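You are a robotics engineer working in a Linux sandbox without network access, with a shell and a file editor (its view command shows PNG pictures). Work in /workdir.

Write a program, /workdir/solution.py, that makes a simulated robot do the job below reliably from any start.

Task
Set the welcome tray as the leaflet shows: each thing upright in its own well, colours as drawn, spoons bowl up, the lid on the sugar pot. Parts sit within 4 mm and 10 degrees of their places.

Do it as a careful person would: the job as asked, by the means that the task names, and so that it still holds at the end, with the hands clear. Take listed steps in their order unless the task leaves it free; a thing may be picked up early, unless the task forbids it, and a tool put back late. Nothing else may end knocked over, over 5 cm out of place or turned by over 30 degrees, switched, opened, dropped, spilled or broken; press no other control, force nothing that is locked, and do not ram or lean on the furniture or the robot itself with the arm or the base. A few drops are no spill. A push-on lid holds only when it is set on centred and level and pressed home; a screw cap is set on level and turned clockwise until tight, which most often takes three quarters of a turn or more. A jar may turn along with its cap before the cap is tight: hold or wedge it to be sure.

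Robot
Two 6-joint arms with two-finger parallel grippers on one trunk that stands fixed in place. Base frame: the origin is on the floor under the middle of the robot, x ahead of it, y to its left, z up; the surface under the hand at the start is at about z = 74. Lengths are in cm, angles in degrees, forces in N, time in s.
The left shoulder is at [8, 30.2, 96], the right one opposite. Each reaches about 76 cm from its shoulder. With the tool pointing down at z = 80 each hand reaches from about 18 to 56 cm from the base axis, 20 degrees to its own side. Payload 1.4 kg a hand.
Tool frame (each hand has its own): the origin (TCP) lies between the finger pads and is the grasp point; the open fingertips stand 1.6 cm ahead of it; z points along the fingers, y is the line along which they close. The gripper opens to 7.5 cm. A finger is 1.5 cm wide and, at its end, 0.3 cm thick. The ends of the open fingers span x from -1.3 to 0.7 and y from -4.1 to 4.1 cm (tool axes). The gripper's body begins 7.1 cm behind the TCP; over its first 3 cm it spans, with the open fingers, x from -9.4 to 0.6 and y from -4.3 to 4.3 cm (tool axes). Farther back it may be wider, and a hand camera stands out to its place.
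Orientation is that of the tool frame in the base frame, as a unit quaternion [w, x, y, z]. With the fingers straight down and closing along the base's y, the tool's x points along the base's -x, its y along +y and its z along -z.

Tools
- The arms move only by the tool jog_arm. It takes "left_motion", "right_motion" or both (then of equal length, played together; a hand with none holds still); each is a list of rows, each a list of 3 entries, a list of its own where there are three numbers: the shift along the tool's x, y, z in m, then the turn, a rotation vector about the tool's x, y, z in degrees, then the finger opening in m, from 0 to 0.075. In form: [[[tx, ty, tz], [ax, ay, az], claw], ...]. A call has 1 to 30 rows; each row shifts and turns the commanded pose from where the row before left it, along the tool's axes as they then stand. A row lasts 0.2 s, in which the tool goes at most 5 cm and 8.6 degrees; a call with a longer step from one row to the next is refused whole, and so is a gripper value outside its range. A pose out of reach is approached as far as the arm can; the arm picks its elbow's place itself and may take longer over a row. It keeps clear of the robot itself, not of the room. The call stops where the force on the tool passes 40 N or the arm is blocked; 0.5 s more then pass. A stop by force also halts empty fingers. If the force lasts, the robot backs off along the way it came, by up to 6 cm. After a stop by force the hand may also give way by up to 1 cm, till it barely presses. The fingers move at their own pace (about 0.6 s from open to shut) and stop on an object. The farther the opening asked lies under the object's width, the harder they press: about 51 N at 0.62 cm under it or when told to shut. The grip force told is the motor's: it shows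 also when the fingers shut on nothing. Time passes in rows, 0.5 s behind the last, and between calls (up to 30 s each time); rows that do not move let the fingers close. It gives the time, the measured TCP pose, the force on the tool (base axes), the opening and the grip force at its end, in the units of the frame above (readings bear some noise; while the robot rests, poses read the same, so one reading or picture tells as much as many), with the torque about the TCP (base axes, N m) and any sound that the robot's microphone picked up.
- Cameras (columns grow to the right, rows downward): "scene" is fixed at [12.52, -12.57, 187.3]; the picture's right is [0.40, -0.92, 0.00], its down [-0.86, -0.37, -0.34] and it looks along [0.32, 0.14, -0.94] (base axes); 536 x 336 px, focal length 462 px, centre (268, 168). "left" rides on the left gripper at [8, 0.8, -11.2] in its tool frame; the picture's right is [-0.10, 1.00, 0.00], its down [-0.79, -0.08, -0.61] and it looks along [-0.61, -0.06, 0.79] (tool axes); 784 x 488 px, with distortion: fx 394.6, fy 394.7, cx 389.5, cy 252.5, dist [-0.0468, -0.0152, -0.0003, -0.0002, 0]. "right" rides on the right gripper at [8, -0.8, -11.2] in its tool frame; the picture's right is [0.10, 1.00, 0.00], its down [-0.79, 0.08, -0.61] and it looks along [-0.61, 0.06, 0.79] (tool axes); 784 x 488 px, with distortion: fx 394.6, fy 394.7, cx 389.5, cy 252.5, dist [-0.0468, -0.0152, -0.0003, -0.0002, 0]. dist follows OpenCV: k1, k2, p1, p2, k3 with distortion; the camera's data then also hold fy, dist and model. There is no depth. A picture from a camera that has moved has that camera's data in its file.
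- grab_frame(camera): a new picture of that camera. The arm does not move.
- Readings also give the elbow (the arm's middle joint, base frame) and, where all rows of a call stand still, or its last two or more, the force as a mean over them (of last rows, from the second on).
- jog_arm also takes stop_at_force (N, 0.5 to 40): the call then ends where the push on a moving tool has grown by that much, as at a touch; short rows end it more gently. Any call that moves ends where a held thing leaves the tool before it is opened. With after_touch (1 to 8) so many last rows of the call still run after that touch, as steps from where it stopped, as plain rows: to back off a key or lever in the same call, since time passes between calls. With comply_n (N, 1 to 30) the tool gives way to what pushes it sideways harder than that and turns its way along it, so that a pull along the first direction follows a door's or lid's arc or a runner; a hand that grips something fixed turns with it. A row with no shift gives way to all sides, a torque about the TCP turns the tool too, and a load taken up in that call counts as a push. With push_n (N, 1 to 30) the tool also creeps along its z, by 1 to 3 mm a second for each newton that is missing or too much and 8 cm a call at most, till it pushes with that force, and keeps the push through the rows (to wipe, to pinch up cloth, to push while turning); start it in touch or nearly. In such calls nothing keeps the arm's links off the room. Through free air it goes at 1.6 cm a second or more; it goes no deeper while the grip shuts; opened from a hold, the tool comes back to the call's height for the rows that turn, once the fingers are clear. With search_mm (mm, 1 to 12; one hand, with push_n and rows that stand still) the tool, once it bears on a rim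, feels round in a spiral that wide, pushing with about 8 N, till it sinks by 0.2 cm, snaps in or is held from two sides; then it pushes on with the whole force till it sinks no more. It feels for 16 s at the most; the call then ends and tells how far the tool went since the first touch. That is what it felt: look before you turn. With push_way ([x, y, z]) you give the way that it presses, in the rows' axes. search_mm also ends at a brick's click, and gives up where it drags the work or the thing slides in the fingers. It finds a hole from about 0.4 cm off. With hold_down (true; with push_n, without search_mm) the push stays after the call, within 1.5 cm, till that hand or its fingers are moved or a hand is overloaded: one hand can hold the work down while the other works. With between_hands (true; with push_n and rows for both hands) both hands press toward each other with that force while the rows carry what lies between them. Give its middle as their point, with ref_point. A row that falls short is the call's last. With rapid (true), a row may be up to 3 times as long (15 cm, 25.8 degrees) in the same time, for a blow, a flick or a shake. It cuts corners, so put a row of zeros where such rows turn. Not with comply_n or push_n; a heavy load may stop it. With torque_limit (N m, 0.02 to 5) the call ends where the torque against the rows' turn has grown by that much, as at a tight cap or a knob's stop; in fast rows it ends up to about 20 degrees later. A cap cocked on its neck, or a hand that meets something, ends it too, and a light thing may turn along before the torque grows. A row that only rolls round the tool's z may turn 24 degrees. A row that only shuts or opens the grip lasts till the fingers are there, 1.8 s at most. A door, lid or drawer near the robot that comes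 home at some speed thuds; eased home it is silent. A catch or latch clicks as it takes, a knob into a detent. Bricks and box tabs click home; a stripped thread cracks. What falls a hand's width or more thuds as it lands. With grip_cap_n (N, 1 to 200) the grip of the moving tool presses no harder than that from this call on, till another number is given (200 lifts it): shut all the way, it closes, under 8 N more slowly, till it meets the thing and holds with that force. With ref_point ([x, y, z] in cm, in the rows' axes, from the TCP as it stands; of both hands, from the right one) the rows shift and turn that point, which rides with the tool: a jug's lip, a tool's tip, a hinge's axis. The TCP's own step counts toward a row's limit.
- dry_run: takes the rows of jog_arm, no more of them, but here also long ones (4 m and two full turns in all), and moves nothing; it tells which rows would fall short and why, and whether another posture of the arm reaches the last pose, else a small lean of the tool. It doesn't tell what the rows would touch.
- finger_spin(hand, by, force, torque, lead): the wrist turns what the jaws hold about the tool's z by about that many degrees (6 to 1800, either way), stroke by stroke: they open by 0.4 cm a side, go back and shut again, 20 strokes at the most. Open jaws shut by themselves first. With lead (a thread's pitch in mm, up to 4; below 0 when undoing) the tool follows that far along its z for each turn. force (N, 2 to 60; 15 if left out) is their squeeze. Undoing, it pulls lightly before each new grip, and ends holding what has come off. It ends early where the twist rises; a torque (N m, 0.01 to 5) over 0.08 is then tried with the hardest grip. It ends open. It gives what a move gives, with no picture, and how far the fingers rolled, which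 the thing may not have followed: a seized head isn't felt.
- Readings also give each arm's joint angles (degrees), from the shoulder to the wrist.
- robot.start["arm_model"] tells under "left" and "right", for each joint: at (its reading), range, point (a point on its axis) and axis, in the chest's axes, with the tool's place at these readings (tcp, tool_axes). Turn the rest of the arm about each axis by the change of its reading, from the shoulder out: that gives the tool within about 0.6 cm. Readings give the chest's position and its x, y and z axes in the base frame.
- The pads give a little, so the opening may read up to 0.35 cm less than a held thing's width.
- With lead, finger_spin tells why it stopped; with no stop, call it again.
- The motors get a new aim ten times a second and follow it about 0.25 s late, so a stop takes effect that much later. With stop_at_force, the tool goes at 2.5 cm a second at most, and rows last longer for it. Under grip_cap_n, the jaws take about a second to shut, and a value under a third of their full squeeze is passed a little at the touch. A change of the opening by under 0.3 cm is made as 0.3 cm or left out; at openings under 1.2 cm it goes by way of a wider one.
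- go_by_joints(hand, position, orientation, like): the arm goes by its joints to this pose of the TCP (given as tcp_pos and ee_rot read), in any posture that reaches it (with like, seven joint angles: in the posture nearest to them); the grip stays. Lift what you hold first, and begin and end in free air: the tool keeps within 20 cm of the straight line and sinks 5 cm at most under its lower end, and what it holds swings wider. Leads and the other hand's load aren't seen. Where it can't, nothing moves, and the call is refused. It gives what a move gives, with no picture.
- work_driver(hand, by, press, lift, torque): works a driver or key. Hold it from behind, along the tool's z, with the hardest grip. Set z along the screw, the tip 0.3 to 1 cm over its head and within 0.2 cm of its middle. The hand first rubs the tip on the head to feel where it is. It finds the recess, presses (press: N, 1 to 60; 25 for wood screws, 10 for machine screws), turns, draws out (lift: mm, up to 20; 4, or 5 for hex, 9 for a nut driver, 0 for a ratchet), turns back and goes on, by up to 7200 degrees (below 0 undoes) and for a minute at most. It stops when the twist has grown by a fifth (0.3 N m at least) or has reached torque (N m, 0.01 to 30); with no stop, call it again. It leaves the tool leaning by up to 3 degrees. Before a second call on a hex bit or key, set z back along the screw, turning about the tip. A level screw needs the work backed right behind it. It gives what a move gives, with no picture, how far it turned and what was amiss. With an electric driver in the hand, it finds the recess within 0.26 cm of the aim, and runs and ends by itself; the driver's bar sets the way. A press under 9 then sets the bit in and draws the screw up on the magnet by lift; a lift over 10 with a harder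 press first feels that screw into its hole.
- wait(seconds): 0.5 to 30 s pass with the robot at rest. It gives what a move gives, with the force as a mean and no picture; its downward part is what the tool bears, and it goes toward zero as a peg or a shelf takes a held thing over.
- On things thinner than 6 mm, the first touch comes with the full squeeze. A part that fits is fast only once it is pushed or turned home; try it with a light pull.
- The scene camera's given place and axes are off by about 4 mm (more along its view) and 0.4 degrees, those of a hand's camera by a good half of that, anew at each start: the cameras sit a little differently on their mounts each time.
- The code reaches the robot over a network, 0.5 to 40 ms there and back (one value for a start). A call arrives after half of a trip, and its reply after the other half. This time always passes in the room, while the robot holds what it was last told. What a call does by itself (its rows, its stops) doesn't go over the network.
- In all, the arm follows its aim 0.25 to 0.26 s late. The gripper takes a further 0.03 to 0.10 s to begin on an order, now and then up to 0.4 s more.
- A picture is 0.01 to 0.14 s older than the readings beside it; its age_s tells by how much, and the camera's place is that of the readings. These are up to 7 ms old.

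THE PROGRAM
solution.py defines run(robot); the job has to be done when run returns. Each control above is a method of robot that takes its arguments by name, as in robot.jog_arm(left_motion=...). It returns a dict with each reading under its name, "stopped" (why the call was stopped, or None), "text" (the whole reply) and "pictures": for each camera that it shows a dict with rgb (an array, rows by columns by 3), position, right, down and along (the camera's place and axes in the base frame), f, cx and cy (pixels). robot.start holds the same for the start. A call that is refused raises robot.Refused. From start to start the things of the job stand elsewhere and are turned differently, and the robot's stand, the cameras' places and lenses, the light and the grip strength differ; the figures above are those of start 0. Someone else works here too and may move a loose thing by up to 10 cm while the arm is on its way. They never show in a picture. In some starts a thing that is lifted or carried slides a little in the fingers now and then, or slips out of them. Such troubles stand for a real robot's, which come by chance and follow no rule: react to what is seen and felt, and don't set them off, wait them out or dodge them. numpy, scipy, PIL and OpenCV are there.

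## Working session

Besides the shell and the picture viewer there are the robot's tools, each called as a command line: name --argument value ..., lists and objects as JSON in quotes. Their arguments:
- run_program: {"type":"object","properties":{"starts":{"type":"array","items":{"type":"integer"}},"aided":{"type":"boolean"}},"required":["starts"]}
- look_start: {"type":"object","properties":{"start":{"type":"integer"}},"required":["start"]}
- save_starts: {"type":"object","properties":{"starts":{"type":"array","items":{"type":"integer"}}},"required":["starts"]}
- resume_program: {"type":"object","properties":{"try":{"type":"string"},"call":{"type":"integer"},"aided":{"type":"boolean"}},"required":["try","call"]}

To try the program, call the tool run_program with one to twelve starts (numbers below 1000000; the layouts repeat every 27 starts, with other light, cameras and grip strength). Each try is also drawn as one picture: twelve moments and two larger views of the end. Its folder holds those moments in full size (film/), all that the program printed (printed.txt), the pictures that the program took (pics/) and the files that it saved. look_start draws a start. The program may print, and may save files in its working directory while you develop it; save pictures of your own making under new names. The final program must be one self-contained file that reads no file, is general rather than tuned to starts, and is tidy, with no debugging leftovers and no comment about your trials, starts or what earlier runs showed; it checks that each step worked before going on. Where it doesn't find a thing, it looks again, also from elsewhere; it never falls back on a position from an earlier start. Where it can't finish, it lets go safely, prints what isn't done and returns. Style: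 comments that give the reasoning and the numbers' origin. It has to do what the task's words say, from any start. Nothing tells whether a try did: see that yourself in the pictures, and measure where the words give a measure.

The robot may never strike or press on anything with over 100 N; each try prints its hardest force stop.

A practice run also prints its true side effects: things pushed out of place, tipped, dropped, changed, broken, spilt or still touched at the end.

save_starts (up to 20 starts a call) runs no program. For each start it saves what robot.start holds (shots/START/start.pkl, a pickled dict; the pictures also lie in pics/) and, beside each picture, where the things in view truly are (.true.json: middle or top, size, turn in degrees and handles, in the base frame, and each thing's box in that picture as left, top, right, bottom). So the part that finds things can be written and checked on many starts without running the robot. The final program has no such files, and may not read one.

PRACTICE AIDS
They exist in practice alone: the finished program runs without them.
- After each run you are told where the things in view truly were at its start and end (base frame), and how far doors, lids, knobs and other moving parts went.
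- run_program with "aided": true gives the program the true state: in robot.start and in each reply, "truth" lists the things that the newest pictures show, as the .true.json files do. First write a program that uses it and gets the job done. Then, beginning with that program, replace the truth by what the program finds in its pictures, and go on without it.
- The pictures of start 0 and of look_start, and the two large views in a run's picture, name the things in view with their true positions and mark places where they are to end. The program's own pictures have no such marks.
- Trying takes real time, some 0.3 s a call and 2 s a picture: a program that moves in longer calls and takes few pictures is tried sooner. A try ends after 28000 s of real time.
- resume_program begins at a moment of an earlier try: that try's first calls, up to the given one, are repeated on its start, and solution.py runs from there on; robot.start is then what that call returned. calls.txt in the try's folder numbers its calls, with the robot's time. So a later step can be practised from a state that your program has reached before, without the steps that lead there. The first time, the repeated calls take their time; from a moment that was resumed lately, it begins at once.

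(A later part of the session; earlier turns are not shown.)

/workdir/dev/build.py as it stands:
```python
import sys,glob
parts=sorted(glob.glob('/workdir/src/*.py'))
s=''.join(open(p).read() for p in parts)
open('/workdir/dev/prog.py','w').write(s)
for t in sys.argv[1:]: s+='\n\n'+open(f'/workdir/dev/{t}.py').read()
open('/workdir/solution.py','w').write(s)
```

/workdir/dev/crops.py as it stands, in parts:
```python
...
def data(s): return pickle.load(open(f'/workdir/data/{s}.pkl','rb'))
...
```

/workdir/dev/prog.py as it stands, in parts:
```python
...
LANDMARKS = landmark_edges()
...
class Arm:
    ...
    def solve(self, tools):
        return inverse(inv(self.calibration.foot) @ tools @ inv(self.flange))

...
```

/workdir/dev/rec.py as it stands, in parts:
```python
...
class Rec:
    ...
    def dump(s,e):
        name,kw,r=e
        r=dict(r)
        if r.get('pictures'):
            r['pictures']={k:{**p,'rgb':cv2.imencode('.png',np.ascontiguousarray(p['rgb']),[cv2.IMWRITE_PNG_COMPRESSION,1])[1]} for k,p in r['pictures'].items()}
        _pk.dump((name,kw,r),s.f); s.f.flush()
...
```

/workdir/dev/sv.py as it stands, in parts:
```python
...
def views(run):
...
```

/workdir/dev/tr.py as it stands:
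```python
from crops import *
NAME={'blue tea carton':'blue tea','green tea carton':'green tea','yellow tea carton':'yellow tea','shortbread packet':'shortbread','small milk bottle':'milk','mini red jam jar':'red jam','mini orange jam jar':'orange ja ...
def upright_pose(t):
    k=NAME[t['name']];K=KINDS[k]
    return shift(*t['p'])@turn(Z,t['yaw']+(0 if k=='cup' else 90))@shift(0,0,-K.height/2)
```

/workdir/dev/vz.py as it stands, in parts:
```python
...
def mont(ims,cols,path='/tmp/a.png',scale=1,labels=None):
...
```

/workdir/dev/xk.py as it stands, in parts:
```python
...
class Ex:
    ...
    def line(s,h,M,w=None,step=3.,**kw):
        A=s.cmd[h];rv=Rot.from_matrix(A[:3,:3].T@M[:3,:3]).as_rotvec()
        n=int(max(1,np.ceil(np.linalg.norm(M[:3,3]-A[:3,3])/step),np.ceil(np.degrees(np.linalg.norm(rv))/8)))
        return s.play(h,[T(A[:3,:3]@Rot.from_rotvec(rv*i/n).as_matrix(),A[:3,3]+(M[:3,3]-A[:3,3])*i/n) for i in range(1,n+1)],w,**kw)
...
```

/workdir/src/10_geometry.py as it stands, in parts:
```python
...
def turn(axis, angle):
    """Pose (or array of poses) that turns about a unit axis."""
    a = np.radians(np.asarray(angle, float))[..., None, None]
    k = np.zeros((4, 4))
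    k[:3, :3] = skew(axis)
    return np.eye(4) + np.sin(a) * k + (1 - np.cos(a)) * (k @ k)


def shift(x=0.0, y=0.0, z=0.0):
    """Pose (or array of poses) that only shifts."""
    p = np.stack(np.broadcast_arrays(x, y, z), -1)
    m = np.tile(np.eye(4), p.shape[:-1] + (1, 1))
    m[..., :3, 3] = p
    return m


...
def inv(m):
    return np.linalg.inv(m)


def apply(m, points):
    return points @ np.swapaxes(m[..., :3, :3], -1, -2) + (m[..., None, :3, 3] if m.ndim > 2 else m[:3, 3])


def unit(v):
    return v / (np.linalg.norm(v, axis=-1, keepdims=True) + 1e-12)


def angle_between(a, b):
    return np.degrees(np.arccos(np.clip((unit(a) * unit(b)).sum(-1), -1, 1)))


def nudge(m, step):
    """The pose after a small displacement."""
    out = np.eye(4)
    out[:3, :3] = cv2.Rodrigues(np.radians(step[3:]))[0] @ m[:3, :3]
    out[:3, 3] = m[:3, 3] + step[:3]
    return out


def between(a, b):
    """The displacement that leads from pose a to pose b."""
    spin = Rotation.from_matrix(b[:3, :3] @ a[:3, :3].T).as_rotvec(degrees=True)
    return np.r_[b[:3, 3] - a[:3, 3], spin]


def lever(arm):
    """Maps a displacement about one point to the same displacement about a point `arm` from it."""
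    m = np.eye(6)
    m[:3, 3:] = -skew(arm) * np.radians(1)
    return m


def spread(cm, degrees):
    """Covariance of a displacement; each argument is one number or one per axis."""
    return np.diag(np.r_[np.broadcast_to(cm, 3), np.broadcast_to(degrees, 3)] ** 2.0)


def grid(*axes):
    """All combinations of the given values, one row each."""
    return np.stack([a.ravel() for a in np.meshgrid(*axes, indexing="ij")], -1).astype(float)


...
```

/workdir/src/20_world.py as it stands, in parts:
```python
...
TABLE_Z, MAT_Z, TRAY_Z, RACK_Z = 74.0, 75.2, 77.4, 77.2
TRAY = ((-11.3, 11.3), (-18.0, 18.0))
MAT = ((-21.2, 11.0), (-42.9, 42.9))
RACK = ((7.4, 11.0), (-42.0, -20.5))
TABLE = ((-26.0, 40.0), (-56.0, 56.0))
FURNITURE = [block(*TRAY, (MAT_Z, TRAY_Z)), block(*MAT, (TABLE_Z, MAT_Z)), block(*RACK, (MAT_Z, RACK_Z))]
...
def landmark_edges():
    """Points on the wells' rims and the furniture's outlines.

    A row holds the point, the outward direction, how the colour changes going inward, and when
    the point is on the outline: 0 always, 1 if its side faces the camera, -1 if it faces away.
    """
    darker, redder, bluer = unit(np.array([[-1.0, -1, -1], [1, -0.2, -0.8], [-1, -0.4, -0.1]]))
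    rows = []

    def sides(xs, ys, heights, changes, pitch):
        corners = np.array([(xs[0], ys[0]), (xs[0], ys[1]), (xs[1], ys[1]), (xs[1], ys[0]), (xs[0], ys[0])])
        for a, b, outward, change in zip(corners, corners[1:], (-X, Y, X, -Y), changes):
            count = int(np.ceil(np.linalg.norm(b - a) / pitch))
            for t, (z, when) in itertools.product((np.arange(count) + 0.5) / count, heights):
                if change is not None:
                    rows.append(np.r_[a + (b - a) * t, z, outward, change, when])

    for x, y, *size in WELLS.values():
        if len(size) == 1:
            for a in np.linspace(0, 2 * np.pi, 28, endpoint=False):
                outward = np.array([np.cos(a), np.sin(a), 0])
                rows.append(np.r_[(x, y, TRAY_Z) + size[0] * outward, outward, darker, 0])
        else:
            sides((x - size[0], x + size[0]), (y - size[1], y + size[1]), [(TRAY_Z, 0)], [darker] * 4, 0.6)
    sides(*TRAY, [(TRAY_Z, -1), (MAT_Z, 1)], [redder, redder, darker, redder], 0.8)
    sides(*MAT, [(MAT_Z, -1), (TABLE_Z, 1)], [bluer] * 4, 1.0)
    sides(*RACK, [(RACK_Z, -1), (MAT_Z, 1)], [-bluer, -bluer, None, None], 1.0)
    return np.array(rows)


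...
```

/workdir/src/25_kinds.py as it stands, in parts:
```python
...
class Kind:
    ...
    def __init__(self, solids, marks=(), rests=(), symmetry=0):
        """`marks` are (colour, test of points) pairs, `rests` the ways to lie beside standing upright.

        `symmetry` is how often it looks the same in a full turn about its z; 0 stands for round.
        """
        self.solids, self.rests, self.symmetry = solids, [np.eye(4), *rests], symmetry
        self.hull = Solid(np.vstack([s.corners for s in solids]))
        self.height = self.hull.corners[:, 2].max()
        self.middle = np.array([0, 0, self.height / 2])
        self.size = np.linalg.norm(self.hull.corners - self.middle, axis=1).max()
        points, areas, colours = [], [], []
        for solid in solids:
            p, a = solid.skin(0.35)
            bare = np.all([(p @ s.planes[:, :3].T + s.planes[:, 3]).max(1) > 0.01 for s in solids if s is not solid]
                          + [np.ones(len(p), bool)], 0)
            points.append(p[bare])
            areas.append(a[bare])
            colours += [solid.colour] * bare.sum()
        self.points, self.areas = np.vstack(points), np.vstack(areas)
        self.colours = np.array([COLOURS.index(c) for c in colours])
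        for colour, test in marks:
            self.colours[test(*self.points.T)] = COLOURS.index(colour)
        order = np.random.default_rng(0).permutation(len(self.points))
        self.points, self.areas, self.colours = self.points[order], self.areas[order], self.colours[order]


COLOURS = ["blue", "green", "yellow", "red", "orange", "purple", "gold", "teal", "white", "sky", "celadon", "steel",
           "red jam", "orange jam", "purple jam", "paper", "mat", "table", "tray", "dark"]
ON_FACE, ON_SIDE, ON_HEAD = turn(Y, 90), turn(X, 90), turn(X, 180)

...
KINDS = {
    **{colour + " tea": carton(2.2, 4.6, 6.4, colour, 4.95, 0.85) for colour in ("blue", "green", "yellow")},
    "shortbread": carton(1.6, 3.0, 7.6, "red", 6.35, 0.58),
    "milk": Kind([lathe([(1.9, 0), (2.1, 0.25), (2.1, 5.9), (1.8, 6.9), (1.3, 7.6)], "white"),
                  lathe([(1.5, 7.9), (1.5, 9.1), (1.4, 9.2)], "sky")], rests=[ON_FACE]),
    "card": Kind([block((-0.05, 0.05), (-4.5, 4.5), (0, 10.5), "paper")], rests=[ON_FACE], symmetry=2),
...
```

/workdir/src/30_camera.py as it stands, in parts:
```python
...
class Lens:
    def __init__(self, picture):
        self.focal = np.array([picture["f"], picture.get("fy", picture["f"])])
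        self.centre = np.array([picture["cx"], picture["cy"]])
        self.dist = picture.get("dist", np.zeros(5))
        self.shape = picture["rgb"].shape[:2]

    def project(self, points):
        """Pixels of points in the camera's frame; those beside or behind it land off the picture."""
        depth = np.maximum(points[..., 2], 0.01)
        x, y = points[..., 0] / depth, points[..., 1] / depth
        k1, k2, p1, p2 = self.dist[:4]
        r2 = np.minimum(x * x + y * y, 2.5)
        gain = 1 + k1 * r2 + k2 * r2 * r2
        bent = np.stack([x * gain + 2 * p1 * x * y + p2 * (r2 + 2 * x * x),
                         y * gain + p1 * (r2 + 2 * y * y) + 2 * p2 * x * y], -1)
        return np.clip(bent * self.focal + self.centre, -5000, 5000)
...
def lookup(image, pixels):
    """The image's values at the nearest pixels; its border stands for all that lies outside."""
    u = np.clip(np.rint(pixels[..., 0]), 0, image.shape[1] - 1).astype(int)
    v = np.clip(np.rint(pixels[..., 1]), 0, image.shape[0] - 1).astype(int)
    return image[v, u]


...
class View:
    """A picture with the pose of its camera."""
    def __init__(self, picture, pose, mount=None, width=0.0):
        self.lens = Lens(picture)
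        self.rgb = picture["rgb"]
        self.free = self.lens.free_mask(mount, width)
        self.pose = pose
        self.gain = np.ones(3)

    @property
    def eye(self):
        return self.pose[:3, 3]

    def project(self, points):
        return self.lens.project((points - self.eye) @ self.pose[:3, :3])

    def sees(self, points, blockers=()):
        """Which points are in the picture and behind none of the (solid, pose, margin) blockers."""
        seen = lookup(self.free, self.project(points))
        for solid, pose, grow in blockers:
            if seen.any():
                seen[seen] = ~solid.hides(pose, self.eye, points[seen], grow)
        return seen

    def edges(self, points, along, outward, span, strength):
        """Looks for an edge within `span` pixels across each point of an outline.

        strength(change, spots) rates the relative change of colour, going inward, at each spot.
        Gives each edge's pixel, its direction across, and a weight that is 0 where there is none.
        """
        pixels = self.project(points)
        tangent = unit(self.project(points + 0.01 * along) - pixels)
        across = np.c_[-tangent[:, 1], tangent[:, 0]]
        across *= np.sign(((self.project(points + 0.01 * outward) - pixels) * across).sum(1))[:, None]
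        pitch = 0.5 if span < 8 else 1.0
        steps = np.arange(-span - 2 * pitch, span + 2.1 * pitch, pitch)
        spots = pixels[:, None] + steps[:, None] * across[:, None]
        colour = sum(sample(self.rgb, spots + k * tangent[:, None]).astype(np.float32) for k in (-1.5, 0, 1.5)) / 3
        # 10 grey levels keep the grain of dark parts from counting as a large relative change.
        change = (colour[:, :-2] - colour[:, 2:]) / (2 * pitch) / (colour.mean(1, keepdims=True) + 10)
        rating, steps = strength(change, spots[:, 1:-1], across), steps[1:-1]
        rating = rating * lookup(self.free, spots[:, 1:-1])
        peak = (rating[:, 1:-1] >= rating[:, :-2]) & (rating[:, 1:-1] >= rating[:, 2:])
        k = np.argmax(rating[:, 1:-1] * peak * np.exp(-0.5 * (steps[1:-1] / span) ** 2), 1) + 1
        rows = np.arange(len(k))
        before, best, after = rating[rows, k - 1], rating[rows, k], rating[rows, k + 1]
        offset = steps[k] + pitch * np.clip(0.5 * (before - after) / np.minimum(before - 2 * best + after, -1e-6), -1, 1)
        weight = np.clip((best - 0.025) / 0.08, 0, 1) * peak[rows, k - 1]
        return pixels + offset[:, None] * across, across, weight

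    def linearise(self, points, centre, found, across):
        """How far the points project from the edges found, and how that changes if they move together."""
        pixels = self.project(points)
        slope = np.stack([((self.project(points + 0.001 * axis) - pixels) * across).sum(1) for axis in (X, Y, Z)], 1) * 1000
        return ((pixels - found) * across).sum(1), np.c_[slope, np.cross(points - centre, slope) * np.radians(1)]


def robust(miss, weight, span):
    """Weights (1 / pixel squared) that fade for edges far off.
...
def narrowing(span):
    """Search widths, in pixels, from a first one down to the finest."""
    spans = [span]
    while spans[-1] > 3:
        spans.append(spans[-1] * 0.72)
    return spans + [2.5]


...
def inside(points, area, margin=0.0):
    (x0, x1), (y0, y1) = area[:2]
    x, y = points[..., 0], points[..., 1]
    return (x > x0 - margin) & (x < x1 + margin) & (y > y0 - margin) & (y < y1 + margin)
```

```bash
cd /workdir; cat > src/22_colours.py <<'EOF'


# ------------------------------------------------------------------------------------- colours
# Each colour from deep shade to glare, measured in pictures balanced so that the mat is MAT_RGB.

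MAT_RGB = np.array([72.0, 94, 96])
PALETTE = {
    "blue": "031636 09244f 28457b 4061a9 5977bd",
    "green": "0b3107 204d18 43854d 559761 74c67a",
    "yellow": "5d4902 7e5e05 c9a523 e2b646 fed253",
    "red": "550705 7a1b17 b53632 cf4a48 ec8b8c",
    "orange": "9d560d c27628 f38e30 f29745 ffbd72",
    "purple": "3e1c51 733a95 7d43a0 8c4fb2 9f73bc",
    "gold": "393204 6d570e 97741d cc9d31 f7d06c",
    "teal": "003030 004848 026666 088c91 29e2f1",
    "white": "2d2d2a 4d4f4c 6d706d 999a9a e0e0dc",
    "sky": "0f3b53 3e7bb1 54a1e5 74b5f5 a4d2ff",
    "celadon": "1f372a 40604a 608468 84a88c b0d6b6",
    "steel": "2e3224 393c2d 494430 735f3a b19c75",
    "red jam": "300202 470607 5f140c 801a16 a03c34",
    "orange jam": "422002 6a3405 8f4a0a b0600f d08030",
    "purple jam": "07050f 12061a 2b0f31 40184a 60306a",
    "paper": "4a4434 6c644c 948a6c bcb090 e8e0c0",
    "mat": "162725 344849 475d5f 546b6d 708d8f",
    "table": "836f4a a9966d c6ac80 e8c491 ffe6ae",
    "tray": "291402 674526 88603e 9b7150 c09878",
    "dark": "08080a 141416 202024 303036 50505a",
}
COLOURS = list(PALETTE)
GROUNDS = ["mat", "table", "tray", None]        # what lies behind a pixel; None stands for anything
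LEVELS = (72, 56, 14)                           # steps of the three colour features in the lookup table
FEATURE_LOW, FEATURE_HIGH = np.array([-2.8, -1.1, 2.0]), np.array([2.8, 1.6, 5.9])


def features(rgb):
    """Red against blue, green against both, and brightness; in logarithms, so that gains add."""
    r, g, b = np.moveaxis(np.log(np.asarray(rgb, np.float32) + 8), -1, 0)
    return np.stack([r - b, g - (r + b) / 2, (r + g + b) / 3], -1)


def squash(f):
    """Maps features to 0..1, with finer steps near grey, where the pale colours crowd."""
    def warp(v):
        return np.concatenate([np.arcsinh(v[..., :2] * np.float32([3, 6])), v[..., 2:]], -1)
    return (warp(f) - warp(FEATURE_LOW)) / (warp(FEATURE_HIGH) - warp(FEATURE_LOW))


def evidence_table():
    """For each colour, ground and cell of features: from -1, surely not this colour, to +1, surely so."""
    steps = np.linspace(FEATURE_LOW, FEATURE_HIGH, 2000)
    cells = grid(*[np.interp((np.arange(n) + 0.5) / n, squash(steps)[:, k], steps[:, k]) for k, n in enumerate(LEVELS)])
    chroma = cells[:, :2] * (1, 2)
    likely = np.zeros((len(COLOURS), len(cells)))
    for row, text in zip(likely, PALETTE.values()):
        anchors = features([list(bytes.fromhex(code)) for code in text.split()])
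        for t in np.linspace(0, len(anchors) - 1, 13):
            a, b, light = (np.interp(t, np.arange(len(anchors)), column) for column in anchors.T)
            # Saturation varies more than hue, and dark pixels are grainy.
            strength, heading = np.hypot(a, 2 * b), np.arctan2(2 * b, a)
            grain = 0.035 + 2 / np.exp(light)
            sigmas = np.array([grain + 0.16 * strength, grain + 0.06 * strength])
            off = (chroma - (a, 2 * b)) @ turn(Z, np.degrees(heading))[:2, :2] / sigmas
            row += (1 + ((off ** 2).sum(1) + ((cells[:, 2] - light) / 0.25) ** 2) / 8) ** -5.5 / sigmas.prod() / 13
    table = np.zeros((len(COLOURS), len(GROUNDS) + 1, len(cells)), np.float32)
    pale = likely[[COLOURS.index(c) for c in ("white", "paper", "table", "dark")]].mean(0)
    for k, own in enumerate(likely):
        # Other things may stand in front of either; those of a like colour don't count against it.
        others = np.median(likely, 0) + 0.3 * likely.mean(0) + 0.003
        for j, ground in enumerate(GROUNDS):
            behind = pale if ground is None else likely[COLOURS.index(ground)]
            table[k, j] = np.clip(np.log((own + 0.3 * others) / (behind + others)) / 2.5, -1, 1)
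    return table.reshape(len(COLOURS), -1)
EOF
python - <<'EOF'
p='/workdir/src/25_kinds.py';s=open(p).read()
a=s.index('COLOURS = [');b=s.index('ON_FACE, ON_SIDE')
s=s[:a]+s[b:]
s=s.replace('''        self.points, self.areas, self.colours = self.points[order], self.areas[order], self.colours[order]
''','''        self.points, self.areas, self.colours = self.points[order], self.areas[order], self.colours[order]
        self.bumpers = np.vstack([self.hull.corners[self.hull.hull.vertices][::1 if len(solids[0].corners) == 8 else 2],
                                  self.points[:120]])
''')
open(p,'w').write(s)
p='/workdir/src/22_colours.py';s=open(p).read()
s+='''

EVIDENCE = evidence_table()
CELLS = int(np.prod(LEVELS))
BLANK = len(GROUNDS) * CELLS                    # the code of pixels that tell nothing
'''
open(p,'w').write(s)
p='/workdir/src/30_camera.py';s=open(p).read()
s=s.replace('''        self.shape = picture["rgb"].shape[:2]
''','''        self.shape = picture["rgb"].shape[:2]

    def rays(self, stride):
        """The direction, in the camera's frame, of every so-many-th pixel."""
        v, u = np.mgrid[stride // 2:self.shape[0]:stride, stride // 2:self.shape[1]:stride]
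        pixels = np.stack([u, v], -1)
        rays = np.dstack([(pixels - self.centre) / self.focal, np.ones(u.shape)])
        for _ in range(5):
            rays[..., :2] += (pixels - self.project(rays)) / self.focal
        return rays
''')
s=s.replace('''        self.gain = np.ones(3)

''','''        self.codes = None

''')
s=s.replace('''    def edges(self, points''','''    def classify(self, mat_rgb):
        """Codes each pixel by its colour and the ground behind it.

        The colours are balanced on the mat; `mat_rgb` is how that looked in the camera's last
        picture, and how it looks now is given back.
        """
        rays = self.lens.rays(4) @ self.pose[:3, :3].T
        ground = np.full(rays.shape[:2], 3, np.uint8)
        for label, area, z in ((1, TABLE, TABLE_Z), (0, MAT, MAT_Z), (1, RACK, RACK_Z), (2, TRAY, MAT_Z), (2, TRAY, TRAY_Z)):
            ground[inside(self.eye + rays * (self.eye[2] - z) / np.maximum(-rays[..., 2:], 0.01), area)] = label
        seen = self.rgb[2::4, 2::4][(ground == 0) & self.free[2::4, 2::4]]
        if mat_rgb is not None:
            seen = seen[abs(features(seen) - features(mat_rgb)).max(1) < 0.5]
        if len(seen) > 600 or mat_rgb is None:
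            mat_rgb = np.median(seen, 0) if len(seen) else MAT_RGB
        # A bright mat may be its sheen as well as the exposure, so brightness is only half evened out.
        balance = ((features(MAT_RGB) - features(mat_rgb)) * (1, 1, 0.5)).astype(np.float32)
        steps = squash(features(cv2.GaussianBlur(self.rgb, (3, 3), 0)) + balance) * LEVELS
        cell = np.ravel_multi_index(tuple(np.moveaxis(steps.astype(int), -1, 0)), LEVELS, mode="clip")
        ground = cv2.resize(ground, self.rgb.shape[1::-1], interpolation=cv2.INTER_NEAREST).astype(np.int32)
        self.codes = np.where(self.free, ground * CELLS + cell, BLANK).astype(np.int32)
        return mat_rgb

    def without(self, blockers):
        """A copy in which the pixels that show these (solid, pose, margin) blockers tell nothing."""
        copy = View.__new__(View)
        copy.__dict__.update(self.__dict__, codes=self.codes.copy())
        for solid, pose, grow in blockers:
            corners = (apply(pose, solid.corners) - self.eye) @ self.pose[:3, :3]
            if corners[:, 2].min() > 1:
                hull = cv2.convexHull(self.lens.project(corners).astype(np.int32))
                cv2.fillConvexPoly(copy.codes, hull, BLANK)
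                cv2.polylines(copy.codes, [hull], True, BLANK, 1 + int(max(grow, 0) * 2 * self.lens.focal[0] / corners[:, 2].mean()))
        return copy

    def evidence(self, colours, pixels):
        return EVIDENCE[colours, lookup(self.codes, pixels)]

    def edges(self, points''')
open(p,'w').write(s)
p='/workdir/src/20_world.py';s=open(p).read()
s=s.replace("TABLE = ((-26.0, 40.0), (-56.0, 56.0))","TABLE = ((-25.5, 14.0), (-57.0, 57.0))               # the part of it where things may lie")
open(p,'w').write(s)
EOF
cat > src/40_things.py <<'EOF'


# ------------------------------------------------------------------------ finding and measuring

FIXED = [(solid, np.eye(4), -0.1) for solid in FURNITURE]


def ground_height(points):
    return np.select([inside(points, TRAY), inside(points, RACK), inside(points, MAT)], [TRAY_Z, RACK_Z, MAT_Z], TABLE_Z)


def lowered(kind, poses):
    """The poses moved up or down until the thing just touches the ground."""
    points = apply(poses, kind.bumpers)
    return shift(z=(ground_height(points) - points[..., 2]).max(-1)) @ poses


def support(kind, poses, views, count):
    """The evidence for each pose, summed over its silhouettes, and their area; both in square cm."""
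    points = apply(poses, kind.points[:count]).astype(np.float32)
    areas = (kind.areas[:count] * max(len(kind.points) / count, 1) @ np.swapaxes(poses[:, :3, :3], 1, 2)).astype(np.float32)
    total = area = 0
    for view in views:
        sight = view.eye - apply(poses[0], kind.middle)
        weight = np.maximum(areas @ unit(sight).astype(np.float32), 0) * min(30 / np.linalg.norm(sight), 1)
        codes = lookup(view.codes, view.project(points))
        total = total + (EVIDENCE[kind.colours[:count], codes] * weight).sum(1)
        area = area + ((codes != BLANK) * weight).sum(1)
    return total, area


def best_views(views, centre, size, most):
    """The views that show most of a ball, from near by and from different sides."""
    ball = centre + size * grid(*[(-0.6, 0, 0.6)] * 3)
    sights = np.array([view.eye - centre for view in views])
    merit = np.array([np.mean(lookup(view.codes, view.project(ball)) != BLANK) for view in views])
    merit = merit * (merit > 0.3) / np.maximum(np.linalg.norm(sights, axis=1), 20) ** 2
    chosen = []
    while len(chosen) < most and merit.max() > 0:
        k = merit.argmax()
        chosen.append(views[k])
        merit *= np.clip(angle_between(sights, sights[k]) / 30 + 0.2, 0, 1)
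        merit[k] = 0
    return chosen


def search_pose(kind, spot, views, rng):
    """The pose near a spot that the colours support best: a random search for each way of lying."""
    def placed(xy, spin):
        return lowered(kind, shift(xy[:, 0], xy[:, 1]) @ spin @ shift(*-kind.middle))

    results = []
    for rest in kind.rests:
        turns = kind.symmetry > 0 or abs(rest[2, 2]) < 0.9
        count = 500 if turns else 80
        xy = spot[:2] + rng.normal(0, 0.4 * kind.size, (count, 2))
        spin = turn(Z, rng.uniform(0, 360, count)) @ rest
        order = np.argsort(-support(kind, placed(xy, spin), views, 80)[0])[:12]
        xy, spin = xy[order], spin[order]
        for scale in (1, 0.6, 0.35, 0.2):
            parent = np.arange(120) % len(xy)
            moves = scale * (np.arange(120) >= len(xy))
            xy = xy[parent] + rng.normal(0, 0.6, (120, 2)) * moves[:, None]
            flips = 180 * (rng.random(120) < 0.25 * (moves > 0))
            spin = turn(Z, turns * (rng.normal(0, 25, 120) * moves + flips)) @ spin[parent]
            poses = placed(xy, spin)
            scores = support(kind, poses, views, int(110 / scale))[0]
            order = np.argsort(-scores)[:int(2 + 6 * scale)]
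            xy, spin = xy[order], spin[order]
        results.append(poses[order[0]])
        # Astride an edge of the mat or the tray a thing leans, by up to some 25 degrees.
        around = np.c_[xy[0] + 0.8 * kind.size * grid((-1, 1), (-1, 1)), np.zeros(4)]
        if np.ptp(ground_height(around)) > 0 and rest is kind.rests[0]:
            for scale in (1, 0.7, 0.45, 0.3, 0.2):
                parent = np.arange(200) % len(xy)
                moves = scale * (np.arange(200) >= len(xy))[:, None]
                xy = xy[parent] + rng.normal(0, 0.5, (200, 2)) * moves
                wobble = np.tile(np.eye(4), (200, 1, 1))
                wobble[:, :3, :3] = Rotation.from_rotvec(rng.normal(0, 14, (200, 3)) * moves, degrees=True).as_matrix()
                spin = wobble @ spin[parent]
                poses = placed(xy, spin)
                order = np.argsort(-support(kind, poses, views, int(110 / scale))[0])[:5]
                xy, spin = xy[order], spin[order]
            results.append(poses[order[0]])
    return np.array(results)


def outline(kind, pose, view, blockers):
    """Visible points on the silhouettes of a thing's solids: place, direction along, outward, colour."""
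    parts = []
    for solid in kind.solids:
        corners = apply(pose, solid.corners)
        local = (corners - view.eye) @ view.pose[:3, :3]
        flat = (local[:, :2] / np.maximum(local[:, 2:], 0.1)).astype(np.float32)
        ring = corners[cv2.convexHull(flat * 400, returnPoints=False)[:, 0]]
        sides = np.roll(ring, -1, 0) - ring
        lengths = np.linalg.norm(np.cross(sides, unit(ring - view.eye)), axis=1) + 1e-9
        ends = np.cumsum(lengths)
        pitch = local[:, 2].mean() / 110          # some 3.5 pixels
        marks = np.arange(pitch / 2, ends[-1], pitch)
        k = np.searchsorted(ends, marks)
        points = ring[k] + sides[k] * (1 - (ends[k] - marks) / lengths[k])[:, None]
        outward = unit(np.cross(sides[k], points - view.eye))
        outward *= np.sign(((points - corners.mean(0)) * outward).sum(1))[:, None]
        seen = view.sees(points, [(s, pose, 0.02) for s in kind.solids if s is not solid] + blockers)
        parts.append([a[seen] for a in (points, unit(sides[k]), outward, np.full(len(k), COLOURS.index(solid.colour)))])
    return [np.concatenate(column) for column in zip(*parts)]


def outline_edges(kind, pose, view, blockers, span):
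    """Seeks a thing's outline in a view: the misses in pixels, their derivative and their weights."""
    points, along, outward, colours = outline(kind, pose, view, blockers)
    if len(points) < 8:
        return np.zeros(0), np.zeros((0, 6)), np.zeros(0)

    def strength(change, spots, across):
        """An edge counts for more where the thing's colour lies inside it and not outside."""
        inner, outer = (view.evidence(colours[:, None], spots + k * across[:, None]) for k in (-2, 2.5))
        return np.linalg.norm(change, axis=-1) * np.clip(0.5 + 0.3 * inner - 0.25 * outer, 0.15, 1)

    found, across, weight = view.edges(points, along, outward, span, strength)
    return *view.linearise(points, apply(pose, kind.middle), found, across), weight


def fit_outline(kind, guess, doubt, views, blockers, reach=0.5):
    """Fits a pose to the edges within `reach` cm of its outline in the views.

    `doubt` is the covariance of the guess, about the thing's middle.  Gives the pose, its
    covariance and the share of the visible outline that lies on an edge.
    """
    centred = start = guess @ shift(*kind.middle)
    firm = inv(doubt)
    blockers = [b for b in blockers if b[2] < 0 or np.linalg.norm(b[1][:2, 3] - guess[:2, 3]) < 22]
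    scale = [view.lens.focal[0] / np.linalg.norm(view.eye - start[:3, 3]) for view in views]
    for width in narrowing(np.clip(reach * max(scale), 3, 22)) + [2.5]:
        information, pull, hits = firm.copy(), firm @ between(centred, start), [np.zeros(0)]
        for view, pixels_per_cm in zip(views, scale):
            span = max(width * pixels_per_cm / max(scale), 2.5)
            miss, slope, weight = outline_edges(kind, centred @ shift(*-kind.middle), view, blockers, span)
            w = robust(miss, weight, span)
            information += slope.T * w @ slope
            pull -= slope.T * w @ miss
            hits.append((abs(miss) < 1.3) * np.minimum(weight * 5, 1))
        centred = nudge(centred, np.linalg.solve(information, pull))
    hits = np.concatenate(hits)
    return centred @ shift(*-kind.middle), inv(information), hits.sum() / max(len(hits), 30)


def levelled(kind, pose):
    """The pose set flat on the ground in the nearest way of lying, and by what angle it was turned."""
    options = []
    for rest in kind.rests:
        up = rest[2, :3]                  # the thing's own direction that points up when it lies so
        here = pose[2, :3]
        for k in range(kind.symmetry or 1):
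            spin = 360 * k / kind.symmetry if kind.symmetry else np.degrees(np.arctan2(here[1], here[0]) - np.arctan2(up[1], up[0]))
            options.append(pose[:3, :3] @ turn(Z, spin)[:3, :3] @ up)
    up = max(options, key=lambda u: u[2])
    angle = angle_between(up, Z)
    centred = nudge(pose @ shift(*kind.middle), np.r_[0, 0, 0, unit(np.cross(up, Z)) * angle])
    return lowered(kind, centred @ shift(*-kind.middle)), angle


RESTING = spread((1, 1, 0.03), (0.2, 0.2, 15))


def measure(kind, guess, views, blockers):
    """The pose of a thing at rest, and the share of its outline that fits."""
    pose, _, share = fit_outline(kind, guess, spread(0.6, 10), views, blockers)
    flat, angle = levelled(kind, pose)
    if angle < 12:
        flat, _, flat_share = fit_outline(kind, flat, RESTING, views, blockers, 0.3)
        if angle < 4 or flat_share > share - 0.04:
            return flat, flat_share
    return pose, share


class Thing:
    def __init__(self, name, pose):
        self.name, self.kind, self.pose = name, KINDS[name], pose

    @property
    def centre(self):
        return apply(self.pose, self.kind.middle)

    def blockers(self, grow=0.1):
        return [(solid, self.pose, grow) for solid in self.kind.solids]


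def find_things(missing, views, known, rng):
    """Looks in the views for the named things, apart from the known ones; gives those it finds."""
    missing, found = list(missing), []
    xs, ys = (np.arange(low, high, 0.6) for low, high in TABLE)
    voxels = grid(xs, ys, (0.7, 1.9, 3.1, 4.3))
    voxels[:, 2] += ground_height(voxels)
    pixels = [view.project(voxels).astype(np.float32) for view in views]
    for _ in range(3):
        others = [b for thing in known + found for b in thing.blockers(0.15)]
        rest = [view.without(others) for view in views]
        codes = np.array([lookup(view.codes, p) for view, p in zip(rest, pixels)])
        sightings = (codes != BLANK).sum(0)
        spots = []
        for name in set(missing):
            colours = np.unique(KINDS[name].colours[:8])
            # A point inside a thing shows one of its colours in every picture.
            heat = (EVIDENCE[colours].max(0)[codes].sum(0) / (sightings + 1)).reshape(len(xs), len(ys), -1)
            heat = cv2.GaussianBlur(np.maximum(heat, 0).sum(-1).astype(np.float32), None, 1.3)
            peaks = np.argwhere((heat == cv2.dilate(heat, np.ones((7, 7)))) & (heat > 0.12))
            peaks = sorted(peaks, key=lambda p: -heat[tuple(p)])[:missing.count(name) + 3]
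            spots += [(name, np.array([xs[i], ys[j], MAT_Z + 2])) for i, j in peaks]
        offers = []
        for name, spot in spots:
            shown = best_views(rest, spot, 3, 6)
            if len(shown) >= 2:
                poses = search_pose(KINDS[name], spot, shown, rng)
                total, area = support(KINDS[name], poses, shown, 1000)
                offers += [(total[k] / len(shown), total[k] / (area[k] + 5), Thing(name, poses[k])) for k in [total.argmax()]]
        before = len(found)
        for _, mean, thing in sorted(offers, key=lambda offer: -offer[0]):
            if thing.name in missing and mean > 0.15 and not any(overlap(thing, other) for other in known + found):
                thing.mean = mean
                found.append(thing)
                missing.remove(thing.name)
        if not missing or len(found) == before:
            break
    for thing in found:
        others = [b for other in known + found if other is not thing for b in other.blockers()]
        shown = best_views([view.without(others) for view in views], thing.centre, thing.kind.size, 6)
        thing.rough = thing.pose
        thing.pose, thing.share = measure(thing.kind, thing.pose, shown, others + FIXED)
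    return found


def overlap(a, b):
    """Whether two things reach into each other by more than the pictures' errors explain."""
    if np.linalg.norm(a.centre - b.centre) > a.kind.size + b.kind.size:
        return False
    for first, second in ((a, b), (b, a)):
        points = apply(inv(second.pose) @ first.pose, np.vstack([first.kind.bumpers, first.kind.middle]))
        planes = second.kind.hull.planes
        if ((points @ planes[:, :3].T + planes[:, 3]).max(1) < -0.5).any():
            return True
    return False
EOF
cd dev; python build.py; cat > d1.py <<'EOF'
from tr import *
import time
np.set_printoptions(precision=2,suppress=True,linewidth=200)
ALL=['blue tea','green tea','yellow tea','shortbread','shortbread','milk','red jam','orange jam','purple jam','pot','lid','gold capsule','gold capsule','teal capsule','teal capsule','cup','cup']
def prep(D):
    m={}
    for v in D['V']: m[v.name]=v.classify(m.get(v.name))
    return D['V']
def draw(v,things,col=(255,0,255)):
    im=v.rgb.copy()
    for t in things:
        for u in v.project(outline(t.kind,t.pose,v,[])[0]): cv2.circle(im,tuple(int(round(x)) for x in u),0,col,-1)
    return im
def compare(F,D):
    out=[];used=set()
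    for t in D['T']:
        n=NAME[t['name']]
        if n in('spoon','card'): continue
        c=[f for f in F if f.name==n]
        if not c: out.append(f'MISSING {n}');continue
        f=min(c,key=lambda f:np.linalg.norm(f.centre-t['p']));e=f.centre-t['p'];tilt=angle_between(f.pose[:3,2],Z);used.add(id(f))
        yaw=0
        if f.kind.symmetry and t['tilt']<30:
            per=360/f.kind.symmetry;yaw=(np.degrees(np.arctan2(f.pose[1,0],f.pose[0,0]))-t['yaw']-(0 if n=='cup' else 90)+per/2)%per-per/2
        E.append((n,*e,tilt-t['tilt'],yaw,f.mean,f.share))
        if np.linalg.norm(e-[.14,-.16,0]*np.array(-1))>.45 or abs(tilt-t['tilt'])>5 or abs(yaw)>8 or f.mean<.3 or f.share<.5: out.append(f"{n} e{e} tilt {tilt:.0f}/{t['tilt']} yaw {yaw:.0f} m{f.mean:.2f} s{f.share:.2f}")
    out+=[f"[{f.name} {f.centre.round(1)} t{angle_between(f.pose[:3,2],Z):.0f} m{f.mean:.2f} s{f.share:.2f}]" for f in F if id(f) not in used]
    return out
E=[]
if __name__=='__main__':
    for s in [int(a) for a in sys.argv[1:]] or S:
        D=data(s);t=time.time();V=prep(D);t1=time.time()
        F=find_things(ALL,V,[],np.random.default_rng(0))
        print(s,len(F),f'{t1-t:.0f}+{time.time()-t1:.0f}s',' | '.join(compare(F,D)),flush=True)
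        pickle.dump([(f.name,f.pose,f.mean,f.share) for f in F],open(f'/workdir/data/f{s}.pkl','wb'))
    e=np.array([x[1:] for x in E]);print(np.median(e,0),np.median(abs(e-np.median(e,0)),0)*1.5)
EOF
export OMP_NUM_THREADS=1; python d1.py 0 4
```

```text
0 17 1+14s green tea e[-0.93  0.21  0.  ] tilt 0/0 yaw 6 m0.62 s0.57 | yellow tea e[-0.84  0.28  0.  ] tilt 0/0 yaw -2 m0.69 s0.56 | shortbread e[-0.94  0.31  0.01] tilt 0/0 yaw 6 m0.71 s0.61 | shortbread e[-0.88  0.21  0.01] tilt 0/0 yaw 1 m0.73 s0.66 | red jam e[-0.9   0.27  0.  ] tilt 0/0 yaw 0 m0.68 s0.61 | gold capsule e[-0.91  0.22  0.01] tilt 0/0 yaw 0 m0.86 s0.66 | teal capsule e[-0.99  0.2   0.01] tilt 5/0 yaw 0 m0.77 s0.64 | teal capsule e[-0.81  0.26  0.03] tilt 4/0 yaw 0 m0.81 s0.76 | cup e[-0.56  1.34  0.03] tilt 0/0 yaw 1 m0.44 s0.65 | cup e[ 0.47  0.96 -0.1 ] tilt 90/0 yaw 142 m0.52 s0.41 | [lid [-16.7 -26.   76.6] t0 m0.54 s0.84] | [pot [-17.9 -18.3  77.2] t0 m0.26 s0.95]
4 17 1+10s purple jam e[-0.07  0.15  0.  ] tilt 0/0 yaw 0 m0.51 s0.39 | gold capsule e[-0.98  0.29 -0.11] tilt 0/84 yaw 0 m0.41 s0.64 | cup e[ 0.62  0.09 -0.34] tilt 90/22 yaw -58 m0.60 s0.29 | cup e[ 0.5  -0.4  -0.11] tilt 90/0 yaw -34 m0.51 s0.49 | [pot [-21.7  -5.3  77. ] t24 m0.56 s0.69] | [lid [  0.2 -28.9  76.6] t0 m0.63 s0.85]
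[-0.34  0.27  0.    0.04  0.    0.7   0.66] [0.13 0.06 0.02 0.03 0.   0.16 0.14]
```

```bash
cd /workdir/dev; cat > b2.py <<'EOF'
# refit camera poses with wells + true things; report residuals of landmark groups
from d1 import *
OFF=np.array([-.14,.16,0])
def true_things(D):
    return [Thing(NAME[t['name']],shift(*OFF)@upright_pose(t)) for t in D['T'] if t['tilt']<2 and NAME[t['name']] not in('cup','spoon','card')]
pts,outw,chg,when=np.split(LANDMARKS,[3,6,9],axis=1)
grp=np.array([('well' if inside(p,TRAY,-.2) else 'tray' if inside(p,TRAY,.05) and p[2]>74.5 and not(p[0]==11 ) else 'rack' if inside(p,RACK,.05) and p[0]!=11 else 'mat') for p in pts],object)
for i in range(len(pts)):
    if grp[i]!='well': grp[i]+=f' {outw[i,:2].round().astype(int)} z{pts[i,2]}'+(' L' if pts[i,1]>18.1 else ' R' if pts[i,1]<-18.1 else ' M')
def lm(v,bl,span):
    facing=np.sign(((v.eye-pts)*outw).sum(1));i=((when[:,0]==0)|(when[:,0]==facing));i[i]=v.sees(pts[i],bl)
    if i.sum()<3: return i*False,np.zeros(0),np.zeros((0,6)),np.zeros(0)
    found,ac,w=v.edges(pts[i],np.cross(Z,outw[i]),outw[i],span,lambda c,*_:(c*chg[i,None]).sum(-1))
    m,sl=v.linearise(pts[i],v.eye,found,ac);return i,m,sl,w
def refit(v,T,use):
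    B=[t.blockers(.15) for t in T];allb=sum(B,[])+FIXED;p0=v.pose;firm=inv(spread(.6,1))
    for span in (12,9,7,5,4,3,2.5,2.5):
        H=firm.copy();g=-firm@between(p0,v.pose);n=0
        i,m,sl,w=lm(v,allb,span);w=robust(m,w,span)*use[i];H+=sl.T*w@sl;g+=sl.T*w@m
        for k,t in enumerate(T):
            if not lookup(v.free,v.project(t.centre)) or np.linalg.norm(t.centre-v.eye)>50: continue
            m,sl,w=outline_edges(t.kind,t.pose,v,sum(B[:k]+B[k+1:],[])+FIXED,span);sl=sl@lever(t.centre-v.eye);w=robust(m,w,span);H+=sl.T*w@sl;g+=sl.T*w@m;n+=1
        v.pose=nudge(v.pose,np.linalg.solve(H,g))
    return n,inv(H),allb,p0
if __name__=='__main__':
  res={}
  for s in S:
    D=data(s);V=prep(D);T=true_things(D);line=[]
    for k,v in enumerate(V):
        n,C,allb,p0=refit(v,T,(grp=='well')*1.)
        c=v.eye+v.pose[:3,2]*22;Lv=lever(c-v.eye)[:3];sd=np.sqrt(np.diag(Lv@C@Lv.T)).max()
        if sd<.04:
            if k>10: line.append(f'{k}:{(Lv@between(p0,v.pose)*10).round().astype(int)}')
            i,m,sl,w=lm(v,allb,4);per=(sl[:,:3]*outw[i]).sum(1)
            for g_,x,ww,pp in zip(grp[i],-m/per,w,per):
                if ww>.2 and abs(pp)>7: res.setdefault(g_,[]).append(x)
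            v.good=True
    print(s,' '.join(line),flush=True)
    pickle.dump([(v.pose,hasattr(v,'good')) for v in V],open(f'/workdir/data/p{s}.pkl','wb'))
  for g_ in sorted(res): print(g_,len(res[g_]),np.percentile(res[g_],[25,50,75]))
EOF
export OMP_NUM_THREADS=1; time python b2.py
```

```text
0 11:[ 1  0 -1] 12:[-1  2  0] 13:[ 6 -1  1] 20:[ 1 -1 -1]
1 11:[ 1 -2  0] 12:[ 0 -2 -2] 13:[ 1 -2  2] 15:[ 1 -2  0] 17:[ 2 -2  0]
3 11:[ 1  0 -1] 12:[ 1  1 -1] 13:[ 5 -1  3] 14:[ 3 -1  3] 15:[ 3 -3  1] 18:[ 2 -3  1]
4 11:[ 1  0 -1] 14:[ 2 -1  4] 15:[ 1 -3  1]
6 11:[ 0  0 -3] 16:[ 1 -3  0] 21:[ 0 -1 -1]
7 11:[ 2 -1 -1] 12:[-1 -1  0] 14:[ 3 -1  1] 16:[ 2 -2  1] 19:[ 4 -3  1]
9 11:[ 3 -2  0] 12:[ 1  0 -1] 15:[2 0 2] 17:[ 0 -1 -1]
12 11:[ 2 -2  1] 12:[ 2 -2  0] 13:[ 3 -2  2] 14:[ 1 -1  3] 15:[ 2 -2  1] 20:[ 1 -1  0]
13 11:[ 1 -1  0] 12:[0 0 0] 15:[ 3 -1  0] 18:[0 0 0]
15 11:[ 1 -1 -1] 12:[ 0  0 -1] 14:[ 2 -2  2] 15:[ 3 -6  1] 17:[ 0 -1 -2] 21:[ 0 -1  1]
16 12:[ 2 -2 -1] 15:[ 1 -2  2] 19:[ 0 -1  0]
17 11:[ 4  0 -1] 14:[ 3 -2  0] 16:[ 2  0 -1]
19 11:[ 2 -1 -1] 12:[ 2  0 -2] 13:[ 4 -2  2] 14:[ 1 -1  2] 20:[ 0 -1 -1]
mat [ 0 -1] z75.2 R 13 [0.23 0.26 0.26]
mat [-1  0] z74.0 L 129 [-0.03  0.04  0.12]
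mat [-1  0] z74.0 M 236 [-0.03  0.07  0.15]
mat [-1  0] z74.0 R 9 [0.13 0.17 0.26]
mat [-1  0] z75.2 L 398 [-0.13 -0.04  0.05]
mat [-1  0] z75.2 M 550 [-0.14 -0.04  0.08]
mat [-1  0] z75.2 R 70 [-0.1   0.05  0.15]
mat [0 1] z74.0 L 112 [-0.05 -0.03 -0.01]
mat [0 1] z75.2 L 534 [-0.12 -0.07 -0.03]
mat [1 0] z75.2 L 144 [-0.11  0.09  0.21]
mat [1 0] z75.2 R 2 [0.16 0.19 0.22]
rack [-1  0] z75.2 R 195 [-0.13 -0.09 -0.04]
rack [0 1] z75.2 R 9 [-0.39 -0.21 -0.06]
tray [ 0 -1] z77.4 M 311 [-0.02  0.02  0.06]
tray [-1  0] z75.2 M 1392 [-0.15 -0.11 -0.06]
tray [-1  0] z77.4 M 532 [-0.04  0.02  0.07]
tray [0 1] z75.2 M 870 [-0.18 -0.13 -0.09]
tray [0 1] z77.4 M 647 [-0.08 -0.05 -0.01]
tray [1 0] z77.4 M 1065 [0.   0.03 0.08]
well 18358 [-0.07 -0.03 -0.01]
real	0m46.727s
user	0m45.557s
sys	0m0.924s
```

```bash
cd /workdir; python - <<'EOF'
p='/workdir/src/20_world.py';s=open(p).read()
s=s.replace('''    sides(*TRAY, [(TRAY_Z, -1), (MAT_Z, 1)], [redder, redder, darker, redder], 0.8)
''','''    sides(*TRAY, [(TRAY_Z, -1), (MAT_Z + 0.15, 1)], [redder, redder, darker, redder], 0.8)      # its shadow hides the foot
''').replace("(RACK_Z, -1), (MAT_Z, 1)]","(RACK_Z, -1), (MAT_Z + 0.15, 1)]").replace("MAT = ((-21.2, 11.0), (-42.9, 42.9))","MAT = ((-21.1, 11.0), (-42.9, 42.9))")
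open(p,'w').write(s)
EOF
cd dev; python build.py; sed -i 's/OFF=np.array(\[-.14,.16,0\])/OFF=np.array([-.28,.25,0])/' b2.py; sed -i 's/e-\[.14,-.16,0\]\*np.array(-1)/e-[-.28,.25,0]/' d1.py; cat > e1.py <<'EOF'
from d1 import *
ims=[]
for s,k in ((0,6),(0,5),(4,3),(12,2),(17,5),(9,4)):
    D=data(s);V=prep(D);v=V[k]
    ev=lambda c:((EVIDENCE[COLOURS.index(c),v.codes]+1)*127).astype(np.uint8)
    ims+=[v.rgb[:380],np.dstack([ev('white'),ev('celadon'),ev('gold')])[:380]]
vz.mont(ims,4,scale=.5)
EOF
python e1.py
```

```text
(no output)
```

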